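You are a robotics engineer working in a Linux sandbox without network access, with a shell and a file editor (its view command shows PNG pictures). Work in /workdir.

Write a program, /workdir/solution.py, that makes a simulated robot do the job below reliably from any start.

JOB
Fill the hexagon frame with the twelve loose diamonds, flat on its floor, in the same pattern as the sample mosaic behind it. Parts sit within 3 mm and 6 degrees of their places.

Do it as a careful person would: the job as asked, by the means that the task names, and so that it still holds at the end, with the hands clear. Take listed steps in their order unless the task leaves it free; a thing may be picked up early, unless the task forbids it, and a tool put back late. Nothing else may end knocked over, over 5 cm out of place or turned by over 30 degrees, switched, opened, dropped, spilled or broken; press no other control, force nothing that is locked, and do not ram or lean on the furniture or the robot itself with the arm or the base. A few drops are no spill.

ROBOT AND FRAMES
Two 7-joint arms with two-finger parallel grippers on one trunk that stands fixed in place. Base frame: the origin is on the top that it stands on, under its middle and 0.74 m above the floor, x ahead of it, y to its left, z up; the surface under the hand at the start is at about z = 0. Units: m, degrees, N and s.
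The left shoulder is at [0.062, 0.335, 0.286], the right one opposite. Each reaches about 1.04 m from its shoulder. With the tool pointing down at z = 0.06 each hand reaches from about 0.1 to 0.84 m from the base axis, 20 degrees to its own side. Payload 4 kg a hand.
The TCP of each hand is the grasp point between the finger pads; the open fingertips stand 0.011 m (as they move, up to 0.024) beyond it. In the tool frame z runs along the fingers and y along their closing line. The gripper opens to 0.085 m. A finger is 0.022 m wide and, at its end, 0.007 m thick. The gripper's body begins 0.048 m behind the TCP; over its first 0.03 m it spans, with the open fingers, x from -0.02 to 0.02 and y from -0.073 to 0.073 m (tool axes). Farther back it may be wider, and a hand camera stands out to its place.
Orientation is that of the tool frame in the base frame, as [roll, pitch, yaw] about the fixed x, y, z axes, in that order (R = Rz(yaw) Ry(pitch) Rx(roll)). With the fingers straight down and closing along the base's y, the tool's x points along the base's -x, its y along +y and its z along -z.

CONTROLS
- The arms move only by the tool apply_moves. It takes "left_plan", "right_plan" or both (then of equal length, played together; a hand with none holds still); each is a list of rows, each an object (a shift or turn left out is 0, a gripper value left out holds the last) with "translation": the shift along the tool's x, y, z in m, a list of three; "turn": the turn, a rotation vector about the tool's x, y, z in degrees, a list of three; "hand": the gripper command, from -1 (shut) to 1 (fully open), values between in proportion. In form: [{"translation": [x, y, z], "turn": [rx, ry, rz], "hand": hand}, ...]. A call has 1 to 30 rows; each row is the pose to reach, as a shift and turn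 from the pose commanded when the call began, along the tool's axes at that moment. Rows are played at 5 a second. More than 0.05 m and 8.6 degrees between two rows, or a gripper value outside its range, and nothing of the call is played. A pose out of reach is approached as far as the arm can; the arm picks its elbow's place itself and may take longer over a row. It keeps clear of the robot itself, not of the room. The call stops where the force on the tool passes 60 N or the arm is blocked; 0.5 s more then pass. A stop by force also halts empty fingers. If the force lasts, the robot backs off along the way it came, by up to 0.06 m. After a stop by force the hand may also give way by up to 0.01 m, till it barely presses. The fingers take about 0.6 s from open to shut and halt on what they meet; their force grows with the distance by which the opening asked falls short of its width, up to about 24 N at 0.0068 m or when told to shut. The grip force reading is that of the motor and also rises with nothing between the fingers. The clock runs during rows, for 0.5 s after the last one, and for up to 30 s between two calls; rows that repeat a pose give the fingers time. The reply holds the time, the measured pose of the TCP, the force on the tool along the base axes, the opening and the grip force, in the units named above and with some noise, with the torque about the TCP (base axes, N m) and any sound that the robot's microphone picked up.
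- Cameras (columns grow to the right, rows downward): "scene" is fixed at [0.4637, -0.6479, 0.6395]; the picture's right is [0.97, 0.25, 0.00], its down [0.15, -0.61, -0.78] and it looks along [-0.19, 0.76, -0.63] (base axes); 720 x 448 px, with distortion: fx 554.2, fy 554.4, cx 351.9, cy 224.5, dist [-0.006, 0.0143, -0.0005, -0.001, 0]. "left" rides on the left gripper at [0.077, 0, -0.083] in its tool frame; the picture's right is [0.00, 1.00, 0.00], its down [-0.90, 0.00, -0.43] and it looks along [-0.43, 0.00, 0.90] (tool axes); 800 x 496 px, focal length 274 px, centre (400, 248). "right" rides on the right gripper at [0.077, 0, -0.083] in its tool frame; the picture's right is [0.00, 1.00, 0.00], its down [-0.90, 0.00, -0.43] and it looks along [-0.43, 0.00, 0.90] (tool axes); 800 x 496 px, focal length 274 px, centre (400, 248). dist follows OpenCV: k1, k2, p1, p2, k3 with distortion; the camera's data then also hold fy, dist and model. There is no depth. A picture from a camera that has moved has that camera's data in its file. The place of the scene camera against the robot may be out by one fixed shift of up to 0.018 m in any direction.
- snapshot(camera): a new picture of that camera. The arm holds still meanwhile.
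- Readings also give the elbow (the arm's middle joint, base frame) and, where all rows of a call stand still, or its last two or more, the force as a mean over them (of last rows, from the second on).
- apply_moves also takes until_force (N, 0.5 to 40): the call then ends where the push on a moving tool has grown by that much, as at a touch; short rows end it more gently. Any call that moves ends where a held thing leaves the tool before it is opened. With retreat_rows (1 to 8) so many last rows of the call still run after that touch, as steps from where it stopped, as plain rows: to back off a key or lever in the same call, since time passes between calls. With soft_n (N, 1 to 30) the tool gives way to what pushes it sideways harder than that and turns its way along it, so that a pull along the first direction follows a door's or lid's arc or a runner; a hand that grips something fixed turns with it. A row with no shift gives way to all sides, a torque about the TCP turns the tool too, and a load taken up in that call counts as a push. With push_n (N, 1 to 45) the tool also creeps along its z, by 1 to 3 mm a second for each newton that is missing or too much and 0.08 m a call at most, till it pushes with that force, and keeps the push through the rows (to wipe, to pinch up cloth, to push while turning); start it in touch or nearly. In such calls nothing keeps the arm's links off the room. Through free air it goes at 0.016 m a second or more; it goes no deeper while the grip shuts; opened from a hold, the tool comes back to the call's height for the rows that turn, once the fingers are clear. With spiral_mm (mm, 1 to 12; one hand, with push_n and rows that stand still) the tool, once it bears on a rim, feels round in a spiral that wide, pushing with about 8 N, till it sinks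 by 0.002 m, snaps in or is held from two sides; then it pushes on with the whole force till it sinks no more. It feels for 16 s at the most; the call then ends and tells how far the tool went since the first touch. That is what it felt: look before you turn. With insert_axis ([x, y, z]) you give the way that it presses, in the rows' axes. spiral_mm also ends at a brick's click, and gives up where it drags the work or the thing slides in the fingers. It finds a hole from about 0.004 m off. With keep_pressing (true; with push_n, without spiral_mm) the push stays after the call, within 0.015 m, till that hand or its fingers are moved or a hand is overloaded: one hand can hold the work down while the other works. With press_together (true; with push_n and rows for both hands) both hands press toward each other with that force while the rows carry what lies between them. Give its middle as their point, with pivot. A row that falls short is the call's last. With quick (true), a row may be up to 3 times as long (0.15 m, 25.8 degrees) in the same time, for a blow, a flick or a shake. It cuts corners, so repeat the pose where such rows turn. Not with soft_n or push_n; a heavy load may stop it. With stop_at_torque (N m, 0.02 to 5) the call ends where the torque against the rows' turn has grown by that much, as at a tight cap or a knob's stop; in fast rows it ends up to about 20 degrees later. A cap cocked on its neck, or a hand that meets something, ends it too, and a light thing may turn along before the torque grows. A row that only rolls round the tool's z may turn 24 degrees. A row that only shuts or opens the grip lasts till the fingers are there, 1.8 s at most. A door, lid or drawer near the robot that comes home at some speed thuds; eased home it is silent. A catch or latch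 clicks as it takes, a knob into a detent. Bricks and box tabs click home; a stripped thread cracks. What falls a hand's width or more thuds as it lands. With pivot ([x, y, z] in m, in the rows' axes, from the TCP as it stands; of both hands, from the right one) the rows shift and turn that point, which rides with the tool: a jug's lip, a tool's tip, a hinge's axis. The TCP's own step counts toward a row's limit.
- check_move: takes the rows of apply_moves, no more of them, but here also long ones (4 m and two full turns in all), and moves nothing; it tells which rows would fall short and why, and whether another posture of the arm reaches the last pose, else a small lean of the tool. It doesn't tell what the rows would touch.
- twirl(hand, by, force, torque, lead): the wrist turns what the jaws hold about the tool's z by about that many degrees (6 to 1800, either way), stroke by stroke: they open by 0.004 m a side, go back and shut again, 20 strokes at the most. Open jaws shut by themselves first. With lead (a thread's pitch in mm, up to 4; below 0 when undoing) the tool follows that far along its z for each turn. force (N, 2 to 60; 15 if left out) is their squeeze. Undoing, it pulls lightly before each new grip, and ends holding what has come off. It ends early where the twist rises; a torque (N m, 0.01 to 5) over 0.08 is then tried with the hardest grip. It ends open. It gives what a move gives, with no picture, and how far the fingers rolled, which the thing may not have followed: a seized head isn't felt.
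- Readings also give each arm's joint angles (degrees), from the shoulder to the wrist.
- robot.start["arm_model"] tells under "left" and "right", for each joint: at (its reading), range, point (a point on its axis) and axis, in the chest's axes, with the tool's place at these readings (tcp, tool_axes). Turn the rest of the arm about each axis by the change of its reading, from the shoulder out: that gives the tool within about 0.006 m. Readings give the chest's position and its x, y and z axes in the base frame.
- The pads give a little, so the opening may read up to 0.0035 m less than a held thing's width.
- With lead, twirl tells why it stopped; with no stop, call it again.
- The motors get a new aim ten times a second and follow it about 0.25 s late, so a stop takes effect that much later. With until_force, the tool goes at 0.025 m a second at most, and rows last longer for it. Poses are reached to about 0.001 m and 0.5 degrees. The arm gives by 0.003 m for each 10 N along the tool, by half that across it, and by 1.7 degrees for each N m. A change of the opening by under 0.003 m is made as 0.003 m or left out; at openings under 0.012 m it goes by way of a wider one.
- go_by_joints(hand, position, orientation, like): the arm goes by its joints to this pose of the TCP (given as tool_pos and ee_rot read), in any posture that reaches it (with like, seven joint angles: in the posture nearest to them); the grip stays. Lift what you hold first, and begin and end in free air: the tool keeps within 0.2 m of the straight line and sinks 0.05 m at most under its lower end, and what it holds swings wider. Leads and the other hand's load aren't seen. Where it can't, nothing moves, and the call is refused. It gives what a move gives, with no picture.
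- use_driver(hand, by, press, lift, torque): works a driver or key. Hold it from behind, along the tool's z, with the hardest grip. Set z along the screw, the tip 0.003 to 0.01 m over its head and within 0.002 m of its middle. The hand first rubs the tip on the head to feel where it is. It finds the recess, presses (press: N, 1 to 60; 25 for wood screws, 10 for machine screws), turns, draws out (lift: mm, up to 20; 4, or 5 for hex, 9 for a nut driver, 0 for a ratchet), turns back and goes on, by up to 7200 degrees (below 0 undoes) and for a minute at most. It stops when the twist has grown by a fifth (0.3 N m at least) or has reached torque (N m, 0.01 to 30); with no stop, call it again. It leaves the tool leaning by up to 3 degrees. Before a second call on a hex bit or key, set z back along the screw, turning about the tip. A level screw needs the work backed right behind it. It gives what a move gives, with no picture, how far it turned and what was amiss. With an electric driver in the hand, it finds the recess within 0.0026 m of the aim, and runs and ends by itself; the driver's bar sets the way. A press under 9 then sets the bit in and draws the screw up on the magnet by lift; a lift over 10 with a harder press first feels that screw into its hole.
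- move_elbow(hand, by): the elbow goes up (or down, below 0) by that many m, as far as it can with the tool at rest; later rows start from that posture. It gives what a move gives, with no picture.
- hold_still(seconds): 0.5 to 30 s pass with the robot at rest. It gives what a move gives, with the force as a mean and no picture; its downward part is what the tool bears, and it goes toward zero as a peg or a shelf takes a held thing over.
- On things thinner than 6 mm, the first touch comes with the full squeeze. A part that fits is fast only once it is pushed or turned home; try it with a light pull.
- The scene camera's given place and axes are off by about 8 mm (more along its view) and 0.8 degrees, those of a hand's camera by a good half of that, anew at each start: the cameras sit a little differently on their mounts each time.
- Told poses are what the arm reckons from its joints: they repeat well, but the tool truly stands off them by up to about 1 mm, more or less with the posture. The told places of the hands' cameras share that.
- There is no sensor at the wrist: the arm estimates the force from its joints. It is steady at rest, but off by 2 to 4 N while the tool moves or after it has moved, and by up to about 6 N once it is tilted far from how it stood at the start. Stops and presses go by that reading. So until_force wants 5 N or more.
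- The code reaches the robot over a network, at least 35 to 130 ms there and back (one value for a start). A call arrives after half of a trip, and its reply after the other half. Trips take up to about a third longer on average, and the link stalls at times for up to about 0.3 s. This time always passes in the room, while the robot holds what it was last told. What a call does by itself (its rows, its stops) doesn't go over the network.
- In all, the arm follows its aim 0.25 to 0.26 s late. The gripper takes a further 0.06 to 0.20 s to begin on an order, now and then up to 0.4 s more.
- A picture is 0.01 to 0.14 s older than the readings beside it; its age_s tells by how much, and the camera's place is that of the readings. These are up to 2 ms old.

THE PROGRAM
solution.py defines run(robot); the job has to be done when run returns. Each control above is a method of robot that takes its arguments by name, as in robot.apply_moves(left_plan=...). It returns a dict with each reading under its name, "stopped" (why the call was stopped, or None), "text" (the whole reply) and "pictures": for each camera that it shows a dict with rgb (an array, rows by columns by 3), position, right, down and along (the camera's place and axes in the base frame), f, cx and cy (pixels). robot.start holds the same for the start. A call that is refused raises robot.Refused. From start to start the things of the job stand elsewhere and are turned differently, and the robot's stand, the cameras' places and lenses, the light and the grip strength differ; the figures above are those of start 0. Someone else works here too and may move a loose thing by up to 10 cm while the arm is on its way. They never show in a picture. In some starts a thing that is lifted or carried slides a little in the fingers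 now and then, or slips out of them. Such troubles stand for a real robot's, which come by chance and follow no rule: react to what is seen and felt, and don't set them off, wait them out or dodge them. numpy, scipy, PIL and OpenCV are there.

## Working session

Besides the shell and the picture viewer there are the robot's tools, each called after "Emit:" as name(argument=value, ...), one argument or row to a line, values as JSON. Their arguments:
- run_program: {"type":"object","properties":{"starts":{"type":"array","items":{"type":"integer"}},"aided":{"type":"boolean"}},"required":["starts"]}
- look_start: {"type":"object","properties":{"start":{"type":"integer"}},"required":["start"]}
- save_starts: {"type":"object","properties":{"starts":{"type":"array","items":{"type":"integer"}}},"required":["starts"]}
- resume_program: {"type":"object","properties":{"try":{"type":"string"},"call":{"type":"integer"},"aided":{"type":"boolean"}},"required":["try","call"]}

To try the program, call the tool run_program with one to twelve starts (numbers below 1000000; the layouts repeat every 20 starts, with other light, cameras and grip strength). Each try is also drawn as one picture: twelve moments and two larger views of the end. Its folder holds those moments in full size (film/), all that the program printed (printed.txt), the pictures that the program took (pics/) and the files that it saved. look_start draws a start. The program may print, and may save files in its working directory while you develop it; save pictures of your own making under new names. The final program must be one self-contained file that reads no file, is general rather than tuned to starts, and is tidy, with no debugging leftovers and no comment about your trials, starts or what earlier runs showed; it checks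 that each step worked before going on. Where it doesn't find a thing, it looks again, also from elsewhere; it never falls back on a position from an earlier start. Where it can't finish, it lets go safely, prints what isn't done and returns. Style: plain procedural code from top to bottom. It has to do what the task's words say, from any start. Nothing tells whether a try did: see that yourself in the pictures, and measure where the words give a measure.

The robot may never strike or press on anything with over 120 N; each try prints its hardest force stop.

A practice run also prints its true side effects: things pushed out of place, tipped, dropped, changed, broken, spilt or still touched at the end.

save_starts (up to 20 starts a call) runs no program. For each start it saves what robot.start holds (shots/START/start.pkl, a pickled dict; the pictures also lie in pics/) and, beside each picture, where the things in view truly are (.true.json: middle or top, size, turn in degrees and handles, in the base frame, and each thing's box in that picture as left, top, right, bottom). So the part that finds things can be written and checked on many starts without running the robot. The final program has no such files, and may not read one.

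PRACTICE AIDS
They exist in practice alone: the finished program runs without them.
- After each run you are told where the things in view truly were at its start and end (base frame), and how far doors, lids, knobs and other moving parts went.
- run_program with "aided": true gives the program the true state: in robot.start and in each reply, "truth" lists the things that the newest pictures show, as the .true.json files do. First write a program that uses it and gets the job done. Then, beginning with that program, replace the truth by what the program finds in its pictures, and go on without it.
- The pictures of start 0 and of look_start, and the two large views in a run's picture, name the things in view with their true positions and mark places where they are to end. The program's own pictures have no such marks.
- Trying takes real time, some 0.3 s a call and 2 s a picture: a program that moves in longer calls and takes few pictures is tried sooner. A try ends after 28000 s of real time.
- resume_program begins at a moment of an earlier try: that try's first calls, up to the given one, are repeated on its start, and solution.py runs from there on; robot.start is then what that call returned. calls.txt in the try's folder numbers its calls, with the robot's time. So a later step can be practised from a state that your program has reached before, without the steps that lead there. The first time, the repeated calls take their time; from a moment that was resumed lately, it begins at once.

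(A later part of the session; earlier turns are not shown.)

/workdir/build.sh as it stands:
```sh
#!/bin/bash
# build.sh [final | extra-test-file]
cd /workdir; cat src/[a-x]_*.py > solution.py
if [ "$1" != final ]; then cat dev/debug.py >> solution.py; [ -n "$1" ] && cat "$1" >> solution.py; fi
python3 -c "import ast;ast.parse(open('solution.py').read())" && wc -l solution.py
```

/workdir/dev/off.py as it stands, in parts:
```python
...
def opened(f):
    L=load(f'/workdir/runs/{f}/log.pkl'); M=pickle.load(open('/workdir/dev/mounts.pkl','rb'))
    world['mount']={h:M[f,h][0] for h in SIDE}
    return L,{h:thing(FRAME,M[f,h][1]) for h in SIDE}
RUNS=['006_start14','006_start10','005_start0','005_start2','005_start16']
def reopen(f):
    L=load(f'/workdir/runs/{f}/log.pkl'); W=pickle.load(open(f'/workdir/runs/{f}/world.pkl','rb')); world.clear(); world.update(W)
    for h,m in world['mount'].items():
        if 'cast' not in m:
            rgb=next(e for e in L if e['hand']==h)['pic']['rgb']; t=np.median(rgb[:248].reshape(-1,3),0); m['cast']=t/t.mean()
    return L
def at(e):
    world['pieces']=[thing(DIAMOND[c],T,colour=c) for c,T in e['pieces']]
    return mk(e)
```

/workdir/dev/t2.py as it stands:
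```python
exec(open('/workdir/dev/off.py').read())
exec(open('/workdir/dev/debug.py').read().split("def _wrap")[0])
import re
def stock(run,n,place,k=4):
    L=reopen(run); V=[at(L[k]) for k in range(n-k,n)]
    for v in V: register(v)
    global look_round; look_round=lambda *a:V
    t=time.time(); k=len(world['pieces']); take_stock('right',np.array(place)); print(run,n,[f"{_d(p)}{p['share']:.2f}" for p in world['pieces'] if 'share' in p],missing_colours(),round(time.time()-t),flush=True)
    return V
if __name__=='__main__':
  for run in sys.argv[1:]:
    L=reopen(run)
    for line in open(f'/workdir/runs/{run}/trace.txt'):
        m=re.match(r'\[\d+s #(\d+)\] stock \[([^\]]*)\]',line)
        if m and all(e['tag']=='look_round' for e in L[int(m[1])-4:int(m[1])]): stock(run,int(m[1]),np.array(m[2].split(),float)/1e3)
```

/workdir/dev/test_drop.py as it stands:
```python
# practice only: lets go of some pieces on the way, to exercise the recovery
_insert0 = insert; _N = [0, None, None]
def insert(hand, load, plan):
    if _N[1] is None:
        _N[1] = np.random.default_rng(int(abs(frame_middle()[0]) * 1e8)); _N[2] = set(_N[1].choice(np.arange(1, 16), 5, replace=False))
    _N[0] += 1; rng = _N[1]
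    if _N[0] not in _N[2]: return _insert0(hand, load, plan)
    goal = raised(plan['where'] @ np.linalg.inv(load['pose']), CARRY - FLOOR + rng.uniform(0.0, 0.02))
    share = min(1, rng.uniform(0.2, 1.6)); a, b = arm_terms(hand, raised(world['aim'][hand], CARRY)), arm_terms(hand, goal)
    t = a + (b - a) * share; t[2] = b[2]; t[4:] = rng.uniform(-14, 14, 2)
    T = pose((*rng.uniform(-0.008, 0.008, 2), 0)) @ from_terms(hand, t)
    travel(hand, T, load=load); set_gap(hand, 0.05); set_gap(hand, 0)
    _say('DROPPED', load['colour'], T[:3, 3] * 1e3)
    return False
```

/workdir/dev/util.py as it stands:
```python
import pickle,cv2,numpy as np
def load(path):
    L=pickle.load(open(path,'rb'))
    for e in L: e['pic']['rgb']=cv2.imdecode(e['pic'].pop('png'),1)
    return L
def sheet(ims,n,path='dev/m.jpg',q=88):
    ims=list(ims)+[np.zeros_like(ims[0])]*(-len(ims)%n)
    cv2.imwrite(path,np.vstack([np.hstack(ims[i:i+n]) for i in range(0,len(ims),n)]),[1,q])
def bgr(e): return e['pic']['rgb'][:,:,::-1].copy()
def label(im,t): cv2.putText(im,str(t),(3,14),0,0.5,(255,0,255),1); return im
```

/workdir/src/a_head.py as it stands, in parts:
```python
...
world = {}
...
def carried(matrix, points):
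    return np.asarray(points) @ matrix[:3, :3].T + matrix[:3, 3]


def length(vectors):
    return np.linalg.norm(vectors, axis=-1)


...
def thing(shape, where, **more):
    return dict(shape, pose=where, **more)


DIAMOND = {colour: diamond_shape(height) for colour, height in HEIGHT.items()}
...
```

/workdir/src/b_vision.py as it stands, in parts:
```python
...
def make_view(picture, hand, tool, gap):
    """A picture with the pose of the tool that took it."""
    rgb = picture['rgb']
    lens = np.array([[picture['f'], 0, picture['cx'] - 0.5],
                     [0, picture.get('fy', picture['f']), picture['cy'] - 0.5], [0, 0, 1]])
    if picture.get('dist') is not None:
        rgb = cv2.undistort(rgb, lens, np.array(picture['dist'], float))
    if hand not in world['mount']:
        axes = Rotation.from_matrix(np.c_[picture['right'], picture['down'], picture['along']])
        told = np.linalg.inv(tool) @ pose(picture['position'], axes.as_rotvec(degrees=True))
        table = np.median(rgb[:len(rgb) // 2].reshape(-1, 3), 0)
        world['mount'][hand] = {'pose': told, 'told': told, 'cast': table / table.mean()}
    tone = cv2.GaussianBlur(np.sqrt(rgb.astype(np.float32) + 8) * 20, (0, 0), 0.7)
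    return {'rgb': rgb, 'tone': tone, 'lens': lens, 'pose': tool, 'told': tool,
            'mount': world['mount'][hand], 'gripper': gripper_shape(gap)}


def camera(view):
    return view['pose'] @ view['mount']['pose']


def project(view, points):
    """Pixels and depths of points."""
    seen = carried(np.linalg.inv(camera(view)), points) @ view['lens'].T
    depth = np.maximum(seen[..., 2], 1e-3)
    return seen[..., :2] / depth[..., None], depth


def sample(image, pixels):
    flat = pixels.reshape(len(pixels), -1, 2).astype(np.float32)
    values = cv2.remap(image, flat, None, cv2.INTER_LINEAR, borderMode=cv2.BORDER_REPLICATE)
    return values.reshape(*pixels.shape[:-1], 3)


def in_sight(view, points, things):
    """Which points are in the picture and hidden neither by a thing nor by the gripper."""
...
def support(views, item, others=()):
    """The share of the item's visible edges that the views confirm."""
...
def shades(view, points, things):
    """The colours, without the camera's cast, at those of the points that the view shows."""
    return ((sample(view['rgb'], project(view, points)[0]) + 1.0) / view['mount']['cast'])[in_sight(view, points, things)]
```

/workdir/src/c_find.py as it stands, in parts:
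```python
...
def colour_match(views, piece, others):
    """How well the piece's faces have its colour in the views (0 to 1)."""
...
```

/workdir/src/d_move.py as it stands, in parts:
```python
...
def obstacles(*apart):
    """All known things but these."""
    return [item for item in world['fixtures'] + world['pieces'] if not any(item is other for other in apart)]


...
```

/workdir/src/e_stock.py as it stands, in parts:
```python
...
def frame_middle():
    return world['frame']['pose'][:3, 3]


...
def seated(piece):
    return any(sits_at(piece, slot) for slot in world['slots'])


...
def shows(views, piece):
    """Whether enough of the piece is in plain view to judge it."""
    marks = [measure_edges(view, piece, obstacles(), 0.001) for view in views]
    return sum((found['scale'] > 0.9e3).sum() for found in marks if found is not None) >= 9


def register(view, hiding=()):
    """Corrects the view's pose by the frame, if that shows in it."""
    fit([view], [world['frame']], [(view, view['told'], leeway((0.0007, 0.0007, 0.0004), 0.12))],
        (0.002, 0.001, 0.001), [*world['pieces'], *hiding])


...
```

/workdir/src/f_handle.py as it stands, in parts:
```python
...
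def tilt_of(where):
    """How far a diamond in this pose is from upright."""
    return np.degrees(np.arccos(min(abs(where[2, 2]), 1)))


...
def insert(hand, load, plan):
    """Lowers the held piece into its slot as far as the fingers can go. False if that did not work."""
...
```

```bash
cd /workdir; cat > /tmp/v1.py <<'E'
exec(open('/workdir/dev/off.py').read())
L=reopen('018_start127')
ims=[]
for n in (178,179,180,181):
    v=at(L[n]); register(v)
    c=project(v,frame_middle()[None]+(0,0,0.02))[0][0].astype(int)
    im=v['rgb'][:,:,::-1]
    x0=np.clip(c[0]-150,0,500); y0=np.clip(c[1]-130,0,496-260)
    ims.append(cv2.resize(im[y0:y0+260,x0:x0+300],None,fx=2,fy=2,interpolation=cv2.INTER_CUBIC))
    for s in world['slots']:
        if s['colour']=='beige':
            p=thing(DIAMOND['beige'],s['pose'],colour='beige')
            oth=[world['frame']]+[thing(DIAMOND[t['colour']],t['pose'],colour=t['colour']) for t in world['slots'] if t is not s]
            print(n,(s['pose'][:3,3]*1e3).round(),'sup %.2f col %.2f'%(support([v],p,oth),colour_match([v],p,oth)), shades(v, carried(p['pose'],p['faces']),[p,*oth]).round()[:3].tolist())
print(world['mount']['left']['cast'],world['mount']['right']['cast'])
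cv2.imwrite('/tmp/a.png',np.vstack([np.hstack(ims[:2]),np.hstack(ims[2:])]))
E
python3 /tmp/v1.py
```

```text
178 [300. -27.  18.] sup 0.76 col 0.25 [[166.0, 160.0, 149.0], [213.0, 215.0, 195.0], [187.0, 179.0, 159.0]]
178 [241. -28.  18.] sup 0.59 col 0.00 [[143.0, 140.0, 136.0], [178.0, 177.0, 163.0], [190.0, 189.0, 175.0]]
178 [330.  24.  18.] sup 0.70 col 0.67 [[157.0, 154.0, 137.0], [210.0, 231.0, 224.0], [198.0, 198.0, 181.0]]
178 [270.  24.  18.] sup 0.61 col 0.00 [[142.0, 140.0, 132.0], [158.0, 155.0, 146.0], [181.0, 182.0, 175.0]]
179 [300. -27.  18.] sup 0.70 col 0.67 [[144.0, 141.0, 133.0], [194.0, 196.0, 178.0], [156.0, 143.0, 120.0]]
179 [241. -28.  18.] sup 0.63 col 0.00 [[182.0, 183.0, 171.0], [175.0, 173.0, 157.0]]
179 [330.  24.  18.] sup 0.66 col 0.33 [[181.0, 180.0, 169.0], [201.0, 224.0, 233.0], [190.0, 195.0, 182.0]]
179 [270.  24.  18.] sup 0.77 col 0.00 [[165.0, 166.0, 160.0], [164.0, 164.0, 156.0], [171.0, 172.0, 162.0]]
180 [300. -27.  18.] sup 0.45 col 0.50 [[141.0, 138.0, 126.0], [218.0, 224.0, 207.0], [200.0, 195.0, 172.0]]
180 [241. -28.  18.] sup 0.72 col 0.33 [[169.0, 167.0, 152.0], [152.0, 148.0, 137.0], [190.0, 188.0, 173.0]]
180 [330.  24.  18.] sup 0.50 col 0.25 [[204.0, 207.0, 198.0], [222.0, 246.0, 258.0], [214.0, 217.0, 201.0]]
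180 [270.  24.  18.] sup 0.47 col 0.00 [[159.0, 158.0, 149.0], [185.0, 185.0, 175.0], [174.0, 174.0, 165.0]]
181 [300. -27.  18.] sup 0.80 col 0.40 [[146.0, 142.0, 127.0], [225.0, 231.0, 212.0], [218.0, 219.0, 201.0]]
181 [241. -28.  18.] sup 0.73 col 0.17 [[169.0, 165.0, 151.0], [159.0, 155.0, 141.0], [195.0, 196.0, 182.0]]
181 [330.  24.  18.] sup 0.56 col 0.50 [[196.0, 198.0, 185.0], [227.0, 251.0, 259.0]]
181 [270.  24.  18.] sup 0.71 col 0.25 [[145.0, 142.0, 133.0], [151.0, 147.0, 134.0], [118.0, 114.0, 104.0]]
[1.1 1.  0.9] [1.1 1.  0.9]
```

View /tmp/a.png

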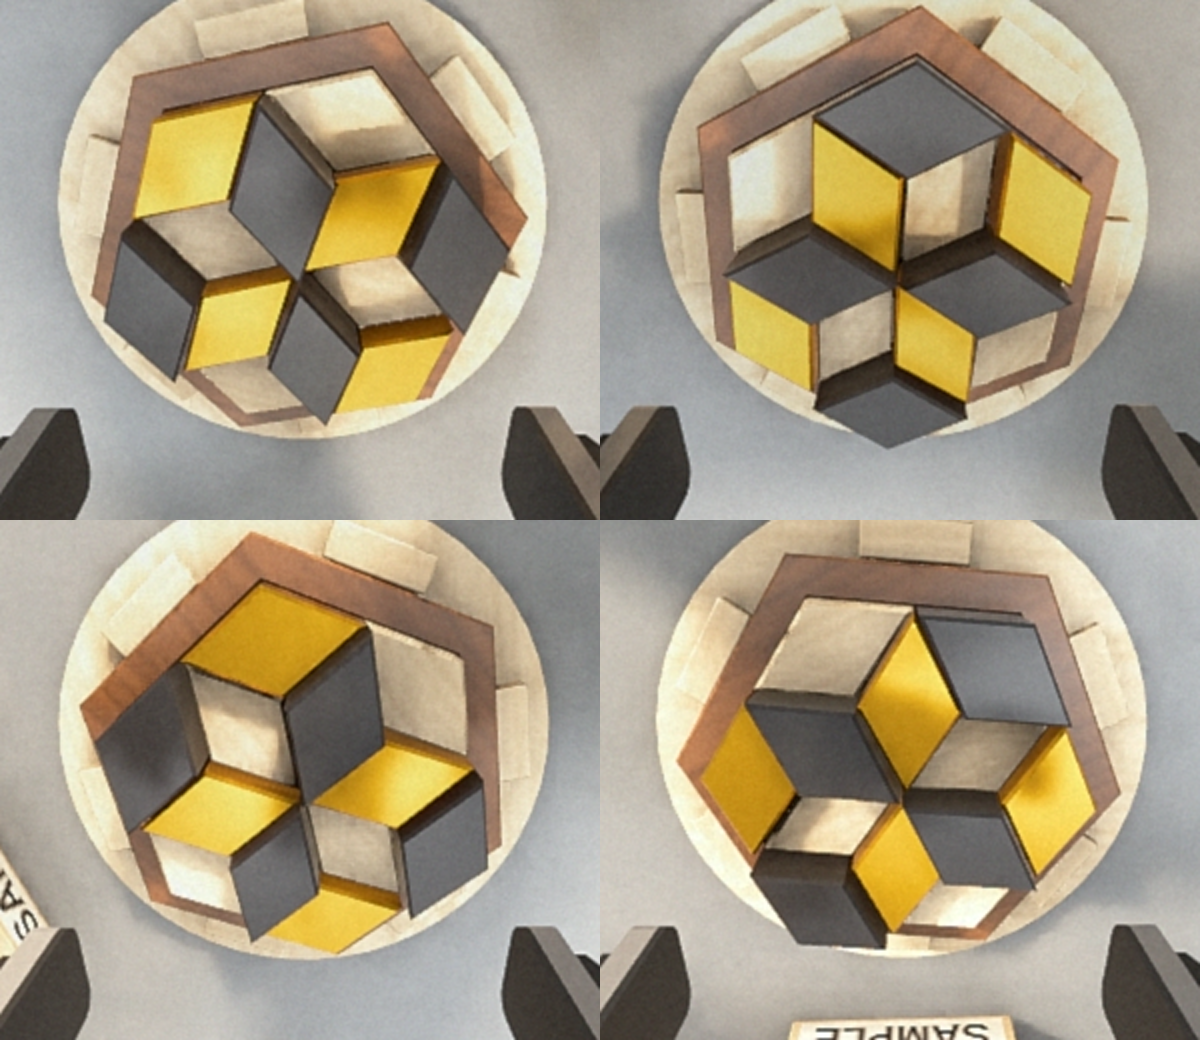

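```bash
cd /workdir; nproc; free -g | head -2; ls runs/*/world.pkl | wc -l; cat > /tmp/col.py <<'E'
exec(open('/workdir/dev/off.py').read())
import os
from multiprocessing import Pool
def one(run):
    try: L=reopen(run)
    except Exception as ex: return []
    out=[]
    for n,e in enumerate(L):
        if not e.get('pieces'): continue
        try: v=at(e)
        except Exception as ex: return out
        med=np.median(v['rgb'][:248].reshape(-1,3),0)
        for p in world['pieces']:
            if length((p['pose']-camera(v))[:3,3])>0.45: continue
            oth=obstacles(p)
            s=support([v],p,oth)
            if s<0.55: continue
            raw=shades(v,carried(p['pose'],p['faces']),[p,*oth])
            if len(raw): out.append((run,n,e['hand'],p['colour'],seated(p),s,raw,v['mount']['cast'],med,tilt_of(p['pose'])))
    return out
runs=sorted(os.path.basename(os.path.dirname(f)) for f in glob.glob('/workdir/runs/*/world.pkl'))
with Pool(4) as P: R=sum(P.map(one,runs,1),[])
pickle.dump(R,open('/tmp/col.pkl','wb')); print(len(R),len({r[0] for r in R}))
E
OMP_NUM_THREADS=1 OPENBLAS_NUM_THREADS=1 timeout 560 python3 /tmp/col.py
```

```text
2
               total        used        free      shared  buff/cache   available
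Mem:               3           0           3           0           0           3
43
29399 42
```

```bash
cd /workdir; cat > /tmp/col2.py <<'E'
import pickle,numpy as np,cv2
R=pickle.load(open('/tmp/col.pkl','rb'))
runs=sorted({r[0] for r in R})
def cm(seen,c):
    yellow, light = 1 - seen[:, 2] / seen[:, 0], seen.mean(1)
    gold = yellow > np.where(light > 200, 0.28, 0.45)
    black = (yellow < 0.12) & (light < 215)
    beige = ~gold & ~black
    return {'gold': gold + 0.4 * beige, 'black': black + 0.6 * (beige & (light < 110)), 'beige': beige}[c].mean()
for run in runs:
  for h in ('right','left'):
    S=[r for r in R if r[0]==run and r[2]==h]
    if len(S)<40: continue
    s=f"{run:13s}{h[0]} cast {S[0][7][0]:.2f} {S[0][7][2]:.2f} tb {np.median([r[8].mean() for r in S]):3.0f} y{np.median([1-r[8][2]/r[8][0]*r[7][0]/r[7][2] for r in S]):5.2f}"
    for c in ('beige','black','gold'):
        X=[r for r in S if r[3]==c]
        if not X: continue
        a=np.concatenate([r[6] for r in X]); y=1-a[:,2]/a[:,0]; l=a.mean(1)
        s+=f" |{c[:2]} m{np.mean([cm(r[6],c) for r in X]):.2f} y{np.percentile(y,15):5.2f} {np.percentile(y,85):4.2f} l{np.percentile(l,15):4.0f}{np.percentile(l,85):4.0f}"
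    print(s)
E
python3 /tmp/col2.py
```

```text
007_start20  r cast 1.04 0.96 tb 155 y-0.09 |be m0.88 y 0.08 0.27 l  91 225 |bl m0.98 y-0.18 -0.05 l  44 105 |go m0.94 y 0.44 0.85 l  68 176
007_start20  l cast 1.00 0.97 tb 162 y-0.04 |be m0.95 y 0.16 0.31 l  88 204 |bl m0.83 y-0.09 0.29 l  52 111 |go m0.96 y 0.49 0.85 l  79 190
008_start21  r cast 1.01 0.99 tb 192 y 0.01 |be m0.95 y 0.03 0.36 l  95 251 |bl m0.93 y-0.06 0.16 l  49 120 |go m0.94 y 0.49 0.86 l  82 202
008_start21  l cast 1.01 1.00 tb 183 y-0.00 |be m0.89 y 0.09 0.39 l  90 243 |bl m0.91 y-0.03 0.26 l  51 122 |go m0.94 y 0.44 0.87 l  76 208
008_start22  r cast 1.09 0.91 tb 176 y-0.03 |be m0.97 y 0.07 0.29 l 111 228 |bl m1.00 y-0.09 0.03 l  58 117 |go m0.95 y 0.55 0.87 l  77 161
008_start22  l cast 1.05 0.94 tb 184 y-0.05 |be m0.93 y 0.12 0.32 l  86 228 |bl m0.89 y-0.14 0.20 l  56 118 |go m0.98 y 0.57 0.85 l  68 179
008_start30  r cast 1.03 0.95 tb 176 y 0.01 |be m0.96 y-0.08 0.31 l 121 255 |bl m0.99 y-0.16 0.02 l  54 107 |go m0.93 y 0.44 0.84 l  82 197
008_start30  l cast 1.01 0.96 tb 179 y-0.05 |be m0.74 y-0.03 0.32 l  95 244 |bl m0.94 y-0.21 0.10 l  53 108 |go m0.98 y 0.60 0.84 l  71 170
008_start34  r cast 0.99 1.01 tb 149 y 0.01 |be m0.94 y 0.18 0.37 l  78 218 |bl m0.98 y-0.05 0.04 l  41 107 |go m0.98 y 0.57 0.87 l  65 166
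008_start34  l cast 1.04 0.96 tb 180 y-0.00 |be m0.99 y 0.18 0.27 l 131 223 |bl m0.83 y-0.02 0.31 l  61 127 |go m0.98 y 0.47 0.85 l  83 198
008_start36  r cast 1.05 0.97 tb 208 y-0.02 |be m0.94 y-0.04 0.34 l  93 253 |bl m0.92 y-0.07 0.12 l  59 140 |go m0.90 y 0.33 0.85 l  89 216
009_start21  r cast 1.01 0.99 tb 193 y 0.00 |be m0.96 y-0.00 0.33 l 105 254 |bl m0.99 y-0.08 0.00 l  56 132 |go m0.94 y 0.46 0.86 l  83 196
009_start21  l cast 1.01 1.00 tb 186 y-0.01 |be m0.96 y 0.17 0.28 l 140 231 |bl m0.84 y-0.02 0.31 l  61 137 |go m0.91 y 0.32 0.85 l  87 221
009_start3   r cast 1.03 0.97 tb 164 y-0.01 |be m0.90 y 0.01 0.34 l  91 227 |bl m0.98 y-0.07 -0.00 l  49 119 |go m0.91 y 0.42 0.87 l  71 183
009_start3   l cast 1.12 0.89 tb 175 y-0.02 |be m0.92 y 0.15 0.32 l 106 211 |bl m0.85 y-0.01 0.33 l  60 128 |go m0.89 y 0.34 0.86 l  83 202
009_start4   r cast 1.05 0.94 tb 168 y-0.04 |be m0.94 y 0.13 0.36 l  86 226 |bl m0.97 y-0.04 0.02 l  41 105 |go m0.97 y 0.52 0.88 l  70 174
009_start4   l cast 1.06 0.94 tb 176 y-0.02 |be m0.96 y 0.22 0.27 l 118 195 |bl m0.83 y-0.02 0.31 l  56 102 |go m0.98 y 0.50 0.88 l  82 190
010_start5   r cast 1.05 0.92 tb 195 y-0.02 |be m1.00 y-0.09 0.28 l 110 251 |bl m1.00 y-0.12 -0.06 l  56 127 |go m0.95 y 0.56 0.87 l  83 160
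010_start5   l cast 1.03 0.96 tb 180 y-0.02 |be m0.93 y 0.05 0.36 l  83 240 |bl m0.93 y-0.06 0.09 l  46 116 |go m0.94 y 0.45 0.88 l  74 191
010_start6   r cast 1.05 0.96 tb 182 y-0.01 |be m0.95 y 0.02 0.38 l  89 239 |bl m0.99 y-0.04 0.02 l  51 125 |go m0.93 y 0.44 0.87 l  77 189
010_start6   l cast 1.05 0.94 tb 184 y-0.03 |be m0.98 y 0.11 0.27 l 126 232 |bl m0.80 y-0.02 0.33 l  61 139 |go m0.91 y 0.29 0.86 l  86 218
010_start7   r cast 1.01 0.98 tb 185 y-0.01 |be m1.00 y-0.02 0.28 l 129 255 |bl m1.00 y-0.08 -0.00 l  58 132 |go m0.92 y 0.41 0.86 l  88 185
010_start7   l cast 1.01 0.97 tb 175 y-0.04 |be m0.96 y-0.01 0.34 l  99 244 |bl m0.96 y-0.08 -0.02 l  50 120 |go m0.94 y 0.44 0.87 l  78 192
011_start11  r cast 0.98 1.00 tb 170 y-0.02 |be m0.98 y 0.02 0.34 l  93 246 |bl m0.99 y-0.09 -0.02 l  46 118 |go m0.93 y 0.44 0.87 l  72 189
011_start11  l cast 1.03 0.95 tb 168 y-0.06 |be m0.94 y 0.10 0.30 l 103 231 |bl m0.87 y-0.07 0.27 l  47 117 |go m0.95 y 0.42 0.86 l  79 198
011_start12  r cast 1.02 0.98 tb 169 y-0.00 |be m0.95 y 0.08 0.37 l  91 237 |bl m0.99 y-0.04 0.01 l  52 129 |go m0.96 y 0.49 0.87 l  77 187
011_start12  l cast 0.97 1.02 tb 193 y-0.02 |be m0.96 y 0.15 0.29 l 130 243 |bl m0.82 y-0.01 0.29 l  68 138 |go m0.94 y 0.35 0.85 l  81 224
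011_start8   r cast 1.02 0.99 tb 166 y 0.02 |be m0.88 y-0.02 0.37 l 112 251 |bl m0.97 y-0.03 0.03 l  59 111 |go m0.94 y 0.51 0.87 l  73 177
011_start9   r cast 1.01 0.99 tb 188 y-0.02 |be m0.98 y 0.03 0.34 l 104 250 |bl m1.00 y-0.08 -0.00 l  52 123 |go m0.93 y 0.45 0.86 l  78 176
011_start9   l cast 1.00 1.00 tb 165 y 0.00 |be m0.93 y 0.19 0.36 l  80 233 |bl m0.86 y-0.00 0.31 l  45 113 |go m0.99 y 0.54 0.87 l  66 195
014_start13  r cast 1.01 0.99 tb 176 y 0.01 |be m0.96 y 0.10 0.36 l  95 241 |bl m0.94 y-0.03 0.09 l  55 126 |go m0.96 y 0.49 0.86 l  76 190
014_start13  l cast 1.06 0.94 tb 153 y-0.03 |be m0.91 y 0.06 0.38 l  85 236 |bl m0.91 y-0.03 0.29 l  45 121 |go m0.97 y 0.45 0.87 l  69 195
014_start15  l cast 1.06 0.94 tb 173 y-0.08 |be m0.93 y 0.03 0.34 l  91 239 |bl m1.00 y-0.12 -0.01 l  56 113 |go m0.97 y 0.58 0.88 l  69 160
014_start17  r cast 1.01 0.98 tb 154 y-0.02 |be m0.94 y 0.10 0.36 l  77 226 |bl m0.98 y-0.09 0.00 l  44 109 |go m0.91 y 0.38 0.87 l  67 193
014_start17  l cast 0.97 1.02 tb 176 y-0.04 |be m0.98 y 0.17 0.26 l 129 213 |bl m0.85 y-0.08 0.28 l  55 112 |go m0.92 y 0.41 0.84 l  85 192
014_start8   r cast 1.01 1.00 tb 138 y 0.02 |be m0.87 y-0.00 0.38 l 102 245 |bl m0.99 y-0.01 0.05 l  46 110 |go m0.95 y 0.51 0.88 l  62 158
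015_start15  r cast 1.03 0.97 tb 177 y 0.03 |be m0.94 y 0.04 0.40 l  85 243 |bl m0.98 y-0.05 0.05 l  50 121 |go m0.97 y 0.55 0.89 l  76 175
015_start15  l cast 1.06 0.94 tb 164 y-0.05 |be m0.96 y 0.04 0.26 l  93 230 |bl m0.91 y-0.12 0.21 l  50 114 |go m0.93 y 0.44 0.87 l  77 185
015_start18  r cast 1.00 1.00 tb 177 y-0.00 |be m0.96 y 0.01 0.36 l  92 236 |bl m1.00 y-0.06 -0.01 l  52 121 |go m0.94 y 0.45 0.87 l  78 191
015_start18  l cast 1.03 0.95 tb 171 y-0.03 |be m0.95 y 0.02 0.32 l  91 238 |bl m0.92 y-0.08 0.17 l  49 120 |go m0.90 y 0.35 0.85 l  76 204
015_start19  r cast 1.00 0.99 tb 165 y 0.01 |be m0.97 y 0.05 0.34 l 108 248 |bl m0.98 y-0.06 0.07 l  57 130 |go m0.94 y 0.49 0.86 l  77 180
015_start19  l cast 1.00 0.98 tb 188 y-0.01 |be m0.94 y 0.07 0.35 l 104 248 |bl m0.91 y-0.05 0.15 l  55 133 |go m0.97 y 0.46 0.85 l  84 211
015_start8   r cast 1.01 0.99 tb 152 y 0.03 |be m0.90 y 0.00 0.39 l 104 247 |bl m0.99 y-0.03 0.04 l  53 111 |go m0.96 y 0.55 0.88 l  70 167
015_start8   l cast 1.04 0.94 tb 149 y-0.09 |be m0.86 y 0.06 0.25 l  81 222 |bl m0.90 y-0.14 0.22 l  51 102 |go m0.98 y 0.57 0.86 l  68 161
016_start100 r cast 0.99 1.01 tb 180 y 0.00 |be m0.96 y 0.06 0.34 l 106 245 |bl m0.99 y-0.07 -0.01 l  56 128 |go m0.95 y 0.42 0.85 l  83 202
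016_start100 l cast 1.01 0.98 tb 162 y-0.07 |be m0.93 y 0.07 0.25 l 122 227 |bl m0.90 y-0.10 0.21 l  53 129 |go m0.89 y 0.39 0.82 l  84 195
016_start101 r cast 1.00 0.99 tb 188 y 0.01 |be m0.94 y-0.02 0.37 l 105 248 |bl m0.98 y-0.04 0.02 l  55 136 |go m0.90 y 0.32 0.86 l  79 217
016_start101 l cast 1.01 0.96 tb 197 y-0.03 |be m0.95 y 0.14 0.29 l 112 236 |bl m0.81 y-0.03 0.30 l  68 139 |go m0.89 y 0.26 0.84 l  96 224
016_start102 r cast 1.03 0.97 tb 189 y-0.00 |be m0.99 y-0.01 0.34 l 116 251 |bl m0.99 y-0.06 0.01 l  56 127 |go m0.95 y 0.54 0.86 l  86 180
016_start102 l cast 1.05 0.94 tb 176 y-0.03 |be m0.90 y 0.11 0.38 l  88 232 |bl m0.90 y-0.04 0.22 l  55 130 |go m0.96 y 0.43 0.85 l  79 205
016_start103 r cast 0.98 1.00 tb 188 y 0.00 |be m0.97 y 0.02 0.32 l 115 245 |bl m0.98 y-0.06 -0.01 l  57 126 |go m0.91 y 0.36 0.85 l  87 204
016_start103 l cast 0.97 1.02 tb 179 y 0.01 |be m0.97 y 0.19 0.30 l 129 234 |bl m0.82 y 0.01 0.35 l  58 131 |go m0.97 y 0.42 0.86 l  91 215
016_start104 r cast 1.03 0.97 tb 166 y-0.02 |be m0.92 y 0.10 0.31 l  87 226 |bl m0.99 y-0.16 -0.02 l  40  89 |go m0.98 y 0.58 0.88 l  63 143
016_start104 l cast 1.03 0.95 tb 200 y 0.01 |be m0.94 y 0.14 0.29 l 106 223 |bl m0.86 y-0.12 0.24 l  60 116 |go m0.98 y 0.52 0.84 l  76 181
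016_start105 r cast 1.10 0.92 tb 142 y-0.19 |be m0.78 y 0.01 0.20 l 105 239 |bl m1.00 y-0.26 -0.14 l  46 103 |go m0.93 y 0.47 0.85 l  68 147
016_start105 l cast 1.02 0.96 tb 135 y-0.01 |be m0.93 y 0.18 0.36 l  77 194 |bl m0.93 y-0.09 0.10 l  41  90 |go m0.97 y 0.57 0.87 l  64 159
016_start106 r cast 1.06 0.93 tb 158 y-0.05 |be m0.85 y 0.04 0.32 l  95 223 |bl m1.00 y-0.10 0.01 l  47 116 |go m0.92 y 0.44 0.87 l  70 182
016_start106 l cast 1.03 0.96 tb 173 y-0.02 |be m0.97 y 0.12 0.30 l 114 221 |bl m0.86 y-0.04 0.31 l  61 126 |go m0.86 y 0.31 0.82 l  83 207
016_start107 r cast 1.04 0.95 tb 211 y-0.01 |be m0.99 y-0.03 0.29 l 122 244 |bl m1.00 y-0.02 0.03 l  53 135 |go m0.91 y 0.44 0.89 l  89 178
016_start107 l cast 1.07 0.92 tb 181 y-0.02 |be m0.90 y-0.03 0.37 l  86 245 |bl m0.92 y-0.05 0.18 l  54 140 |go m0.90 y 0.35 0.88 l  79 206
016_start108 r cast 1.01 1.00 tb 174 y 0.02 |be m0.97 y 0.08 0.33 l 106 245 |bl m0.99 y-0.06 -0.01 l  52 119 |go m0.94 y 0.44 0.87 l  79 206
016_start108 l cast 1.06 0.95 tb 163 y-0.02 |be m0.93 y 0.19 0.35 l  76 215 |bl m0.85 y-0.02 0.31 l  54 114 |go m0.98 y 0.49 0.88 l  74 190
016_start109 r cast 1.04 0.95 tb 185 y-0.03 |be m0.96 y-0.04 0.34 l 102 249 |bl m0.98 y-0.10 -0.02 l  55 130 |go m0.91 y 0.43 0.87 l  76 179
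016_start109 l cast 1.03 0.97 tb 168 y-0.00 |be m0.94 y 0.19 0.32 l 104 216 |bl m0.85 y-0.02 0.32 l  50 121 |go m0.93 y 0.41 0.87 l  81 198
018_start120 r cast 1.01 0.97 tb 193 y-0.03 |be m0.95 y-0.04 0.36 l  93 254 |bl m0.99 y-0.09 -0.03 l  57 136 |go m0.91 y 0.35 0.86 l  83 214
018_start120 l cast 1.02 0.96 tb 188 y-0.10 |be m0.82 y-0.04 0.22 l 108 231 |bl m0.92 y-0.15 0.15 l  61 133 |go m0.84 y 0.26 0.77 l  88 210
018_start121 r cast 0.99 1.02 tb 174 y-0.00 |be m0.96 y 0.07 0.35 l  94 234 |bl m0.95 y-0.06 0.04 l  50 122 |go m0.93 y 0.42 0.85 l  77 197
018_start121 l cast 0.97 1.03 tb 178 y 0.01 |be m0.89 y 0.18 0.36 l  76 236 |bl m0.86 y-0.03 0.28 l  45 127 |go m0.94 y 0.41 0.85 l  82 210
018_start122 r cast 1.03 0.96 tb 186 y 0.01 |be m0.98 y-0.03 0.37 l 102 253 |bl m1.00 y-0.07 0.02 l  53 124 |go m0.97 y 0.51 0.88 l  80 165
018_start122 l cast 1.04 0.95 tb 167 y-0.03 |be m0.96 y 0.02 0.36 l  96 247 |bl m0.94 y-0.06 0.06 l  49 121 |go m0.97 y 0.48 0.88 l  72 201
018_start123 r cast 0.99 1.00 tb 162 y-0.02 |be m0.93 y 0.00 0.34 l  90 228 |bl m0.99 y-0.08 -0.03 l  48 112 |go m0.89 y 0.37 0.86 l  70 184
018_start123 l cast 1.00 1.00 tb 191 y 0.00 |be m0.95 y 0.14 0.33 l 108 242 |bl m0.79 y 0.00 0.32 l  65 149 |go m0.92 y 0.32 0.85 l  96 227
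018_start124 r cast 1.08 0.92 tb 167 y-0.01 |be m0.97 y-0.03 0.34 l  95 242 |bl m0.99 y-0.07 -0.00 l  46 110 |go m0.94 y 0.47 0.89 l  73 178
018_start124 l cast 1.04 0.94 tb 172 y-0.04 |be m0.97 y 0.17 0.31 l 104 215 |bl m0.87 y-0.05 0.28 l  53 116 |go m0.95 y 0.41 0.87 l  76 196
018_start126 r cast 0.98 0.99 tb 185 y-0.01 |be m0.94 y 0.01 0.35 l  94 249 |bl m0.94 y-0.05 0.05 l  57 136 |go m0.90 y 0.31 0.86 l  83 221
018_start126 l cast 1.04 0.94 tb 189 y-0.04 |be m0.90 y 0.05 0.36 l  86 239 |bl m0.84 y-0.04 0.33 l  58 138 |go m0.85 y 0.19 0.84 l  71 226
018_start127 r cast 1.10 0.90 tb 183 y-0.02 |be m0.90 y-0.11 0.33 l 106 240 |bl m0.98 y-0.11 0.04 l  47 105 |go m0.94 y 0.47 0.88 l  81 177
018_start127 l cast 1.10 0.90 tb 168 y-0.14 |be m0.57 y-0.15 0.28 l  96 224 |bl m0.92 y-0.24 0.14 l  49 109 |go m0.90 y 0.43 0.85 l  80 174
018_start130 r cast 1.01 0.97 tb 187 y-0.01 |be m0.94 y 0.02 0.34 l 108 246 |bl m0.95 y-0.05 0.01 l  56 133 |go m0.91 y 0.32 0.84 l  80 216
018_start130 l cast 1.05 0.95 tb 216 y-0.03 |be m0.94 y-0.10 0.36 l 113 256 |bl m0.94 y-0.05 0.03 l  66 158 |go m0.92 y 0.32 0.85 l  98 221
```

```bash
cd /workdir; cat > /tmp/col3.py <<'E'
import pickle,numpy as np,cv2,collections
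R=pickle.load(open('/tmp/col.pkl','rb'))
def cm(seen,c,yb=0.12,lb=215):
    yellow, light = 1 - seen[:, 2] / seen[:, 0], seen.mean(1)
    gold = yellow > np.where(light > 200, 0.28, 0.45)
    black = (yellow < yb) & (light < lb)
    beige = ~gold & ~black
    return {'gold': gold + 0.4 * beige, 'black': black + 0.6 * (beige & (light < 110)), 'beige': beige}[c].mean()
G=collections.defaultdict(list)
for r in R: G[r[0],r[2]].append(r)
def casts(S,mode):
    meds={r[1]:r[8]/r[8].mean() for r in S}; ns=sorted(meds)
    for r in S:
        if mode=='first': yield r[7]
        elif mode=='own': yield meds[r[1]]
        elif mode=='run': yield np.median([r[7]]*1+[meds[n] for n in ns if n<=r[1]],0)
        elif mode=='all': yield np.median([meds[n] for n in ns],0)
        elif mode=='none': yield np.ones(3)
for mode,kw in (('first',{}),('own',{}),('run',{}),('all',{}),('none',{}),('run',dict(lb=180)),('run',dict(lb=165)),('run',dict(lb=150)),('own',dict(lb=165))):
    T=collections.defaultdict(list)
    for k,S in G.items():
        if len(S)<40: continue
        A=collections.defaultdict(list)
        for r,c in zip(S,casts(S,mode)):
            seen=r[6]*r[7]/c
            for col in ('beige','black','gold'): A[r[3],col].append(cm(seen,col,**kw))
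        for kk,v in A.items(): T[kk].append(np.mean(v))
    print(mode,kw,' '.join(f"{a[:2]}>{b[:2]} {np.mean(v):.2f}/{(min(v) if a==b else max(v)):.2f}" for (a,b),v in sorted(T.items())))
E
python3 /tmp/col3.py
```

```text
first {} be>be 0.93/0.57 be>bl 0.11/0.54 be>go 0.42/0.47 bl>be 0.12/0.36 bl>bl 0.93/0.79 bl>go 0.06/0.18 go>be 0.10/0.26 go>bl 0.02/0.07 go>go 0.94/0.84
own {} be>be 0.93/0.82 be>bl 0.11/0.25 be>go 0.42/0.47 bl>be 0.13/0.34 bl>bl 0.93/0.78 bl>go 0.07/0.18 go>be 0.10/0.22 go>bl 0.02/0.06 go>go 0.94/0.86
run {} be>be 0.94/0.86 be>bl 0.09/0.20 be>go 0.43/0.47 bl>be 0.13/0.36 bl>bl 0.93/0.79 bl>go 0.07/0.17 go>be 0.09/0.22 go>bl 0.01/0.05 go>go 0.94/0.86
all {} be>be 0.94/0.87 be>bl 0.09/0.18 be>go 0.43/0.47 bl>be 0.13/0.36 bl>bl 0.93/0.79 bl>go 0.07/0.18 go>be 0.09/0.22 go>bl 0.01/0.05 go>go 0.94/0.87
none {} be>be 0.91/0.60 be>bl 0.08/0.21 be>go 0.45/0.64 bl>be 0.18/0.83 bl>bl 0.89/0.35 bl>go 0.09/0.50 go>be 0.08/0.21 go>bl 0.01/0.05 go>go 0.95/0.87
run {'lb': 180} be>be 0.95/0.88 be>bl 0.09/0.16 be>go 0.43/0.47 bl>be 0.13/0.36 bl>bl 0.92/0.77 bl>go 0.07/0.18 go>be 0.09/0.22 go>bl 0.01/0.05 go>go 0.94/0.86
run {'lb': 165} be>be 0.95/0.88 be>bl 0.09/0.16 be>go 0.43/0.47 bl>be 0.14/0.39 bl>bl 0.92/0.71 bl>go 0.07/0.20 go>be 0.09/0.22 go>bl 0.01/0.05 go>go 0.94/0.86
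run {'lb': 150} be>be 0.95/0.88 be>bl 0.09/0.16 be>go 0.43/0.47 bl>be 0.16/0.45 bl>bl 0.90/0.66 bl>go 0.08/0.23 go>be 0.09/0.22 go>bl 0.01/0.05 go>go 0.94/0.86
own {'lb': 165} be>be 0.94/0.87 be>bl 0.09/0.17 be>go 0.43/0.47 bl>be 0.14/0.38 bl>bl 0.92/0.72 bl>go 0.07/0.20 go>be 0.10/0.22 go>bl 0.02/0.06 go>go 0.94/0.86
```

```bash
cd /workdir; python3 - <<'E'
import sys; sys.path.insert(0,'dev')
p='src/b_vision.py'; s=open(p).read()
old="""        table = np.median(rgb[:len(rgb) // 2].reshape(-1, 3), 0)
        world['mount'][hand] = {'pose': told, 'told': told, 'cast': table / table.mean()}
"""
new="""        world['mount'][hand] = {'pose': told, 'told': told, 'tints': []}
    table = np.median(rgb[:len(rgb) // 2:4, ::4].reshape(-1, 3), 0) + 1
    world['mount'][hand]['tints'].append(table / table.mean())
"""
assert old in s; s=s.replace(old,new)
old='''    """The colours, without the camera's cast, at those of the points that the view shows."""
    return ((sample(view['rgb'], project(view, points)[0]) + 1.0) / view['mount']['cast'])[in_sight(view, points, things)]
'''
new='''    """The colours at those of the points that the view shows, less the tint that the grey table
    has in most of this camera's pictures."""
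    cast = np.median(view['mount']['tints'], 0)
    return ((sample(view['rgb'], project(view, points)[0]) + 1.0) / cast)[in_sight(view, points, things)]
'''
assert old in s; s=s.replace(old,new)
open(p,'w').write(s)
p='dev/off.py'; s=open(p).read()
old=s[s.index("        if 'cast' not in m:"):s.index("    return L\ndef at")]
new="""        m['tints']=[]
        for e in L:
            if e['hand']==h and len(m['tints'])<25:
                t=np.median(e['pic']['rgb'][:248:4,::4].reshape(-1,3),0)+1; m['tints'].append(t/t.mean())
"""
s=s.replace(old,new); open(p,'w').write(s)
E
grep -n "cast" src/*.py dev/debug.py; OMP_NUM_THREADS=1 timeout 560 python3 dev/t2.py 018_start127 | cut -c1-260
```

```text
src/b_vision.py:229:    cast = np.median(view['mount']['tints'], 0)
src/b_vision.py:230:    return ((sample(view['rgb'], project(view, points)[0]) + 1.0) / cast)[in_sight(view, points, things)]
018_start127 19 ['beige(271.6,-34.3,18.0 y3 t0)0.68'] [] 6
018_start127 26 ['beige(345.4,-142.1,8.0 y150 t0)0.81'] [] 7
018_start127 35 ['beige(259.8,217.8,8.0 y64 t0)0.73'] [] 7
018_start127 41 ['beige(254.6,98.8,15.1 y-9 t90)0.69'] [] 7
018_start127 47 ['beige(182.3,50.6,14.5 y-102 t90)0.77'] [] 6
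018_start127 64 ['beige(300.1,218.2,8.0 y91 t0)0.78'] [] 7
018_start127 70 ['beige(321.1,21.4,24.5 y139 t90)0.71'] [] 8
018_start127 77 ['beige(303.0,219.3,8.0 y28 t0)0.82'] [] 7
018_start127 86 [] [] 1
018_start127 91 [] [] 1
018_start127 96 [] [] 1
018_start127 103 ['beige(204.7,138.0,14.5 y1 t90)0.72'] [] 6
018_start127 110 ['beige(206.6,182.3,8.0 y56 t0)0.84'] [] 6
018_start127 124 ['gold(350.8,-152.5,12.5 y104 t0)0.78'] [] 8
018_start127 156 [] [] 2
018_start127 162 [] [] 2
018_start127 168 ['beige(270.2,25.1,18.0 y-60 t0)0.81'] [] 2
018_start127 173 ['beige(270.3,25.1,18.0 y-59 t0)0.82'] [] 2
018_start127 178 ['beige(270.3,25.2,18.0 y-59 t0)0.86'] [] 2
018_start127 182 [] [] 2
```

```bash
cd /workdir; grep -H -E "FAILED \['[a-z]+0\.[0-2]" runs/0{07,08,09,10,11,14,15,16,18}_*/trace.txt | sed -e 's#runs/##' -e 's#/trace.txt##' | cut -c1-110; ./build.sh dev/test_drop.py
```

```text
011_start8:[501s #73] pick right beige(290.8,73.5,26.2 y63 t14) FAILED ['be0.23/0.4'] gap 0.0473 0.0469 tilt 1
011_start8:[705s #104] pick right gold(365.1,48.4,22.5 y-178 t0) FAILED ['go0.09/0.3'] gap 0.0473 0.0469 tilt 
011_start8:[2086s #304] pick right gold(364.6,49.3,22.5 y178 t0) FAILED ['go0.11/0.1'] gap 0.0473 0.0469 tilt 
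011_start8:[2605s #379] pick right gold(365.2,50.2,22.5 y178 t0) FAILED ['go0.16/1.0'] gap 0.0473 0.0469 tilt 
011_start8:[3645s #529] pick right gold(365.4,50.2,22.5 y179 t0) FAILED ['go0.14/0.9'] gap 0.0473 0.0469 tilt 
011_start8:[4341s #629] pick right gold(365.5,50.5,22.5 y179 t0) FAILED ['go0.14/1.3'] gap 0.0473 0.0469 tilt 
016_start104:[280s #46] pick right black(334.6,149.0,17.0 y69 t0) FAILED ['bl0.03/0.0'] gap 0.0472 0.0469 tilt
018_start127:[186s #31] pick right beige(199.8,167.6,8.0 y66 t0) FAILED ['be0.02/0.3'] gap 0.0473 0.0469 tilt 
018_start127:[546s #82] pick left beige(255.1,97.9,15.1 y-9 t90) FAILED ['be0.29/1.5'] gap 0.0344 0.034 tilt 1
018_start127:[593s #87] pick left beige(255.5,98.7,15.1 y-7 t90) FAILED ['be0.24/0.5'] gap 0.0339 0.034 tilt 1
1530 solution.py
```

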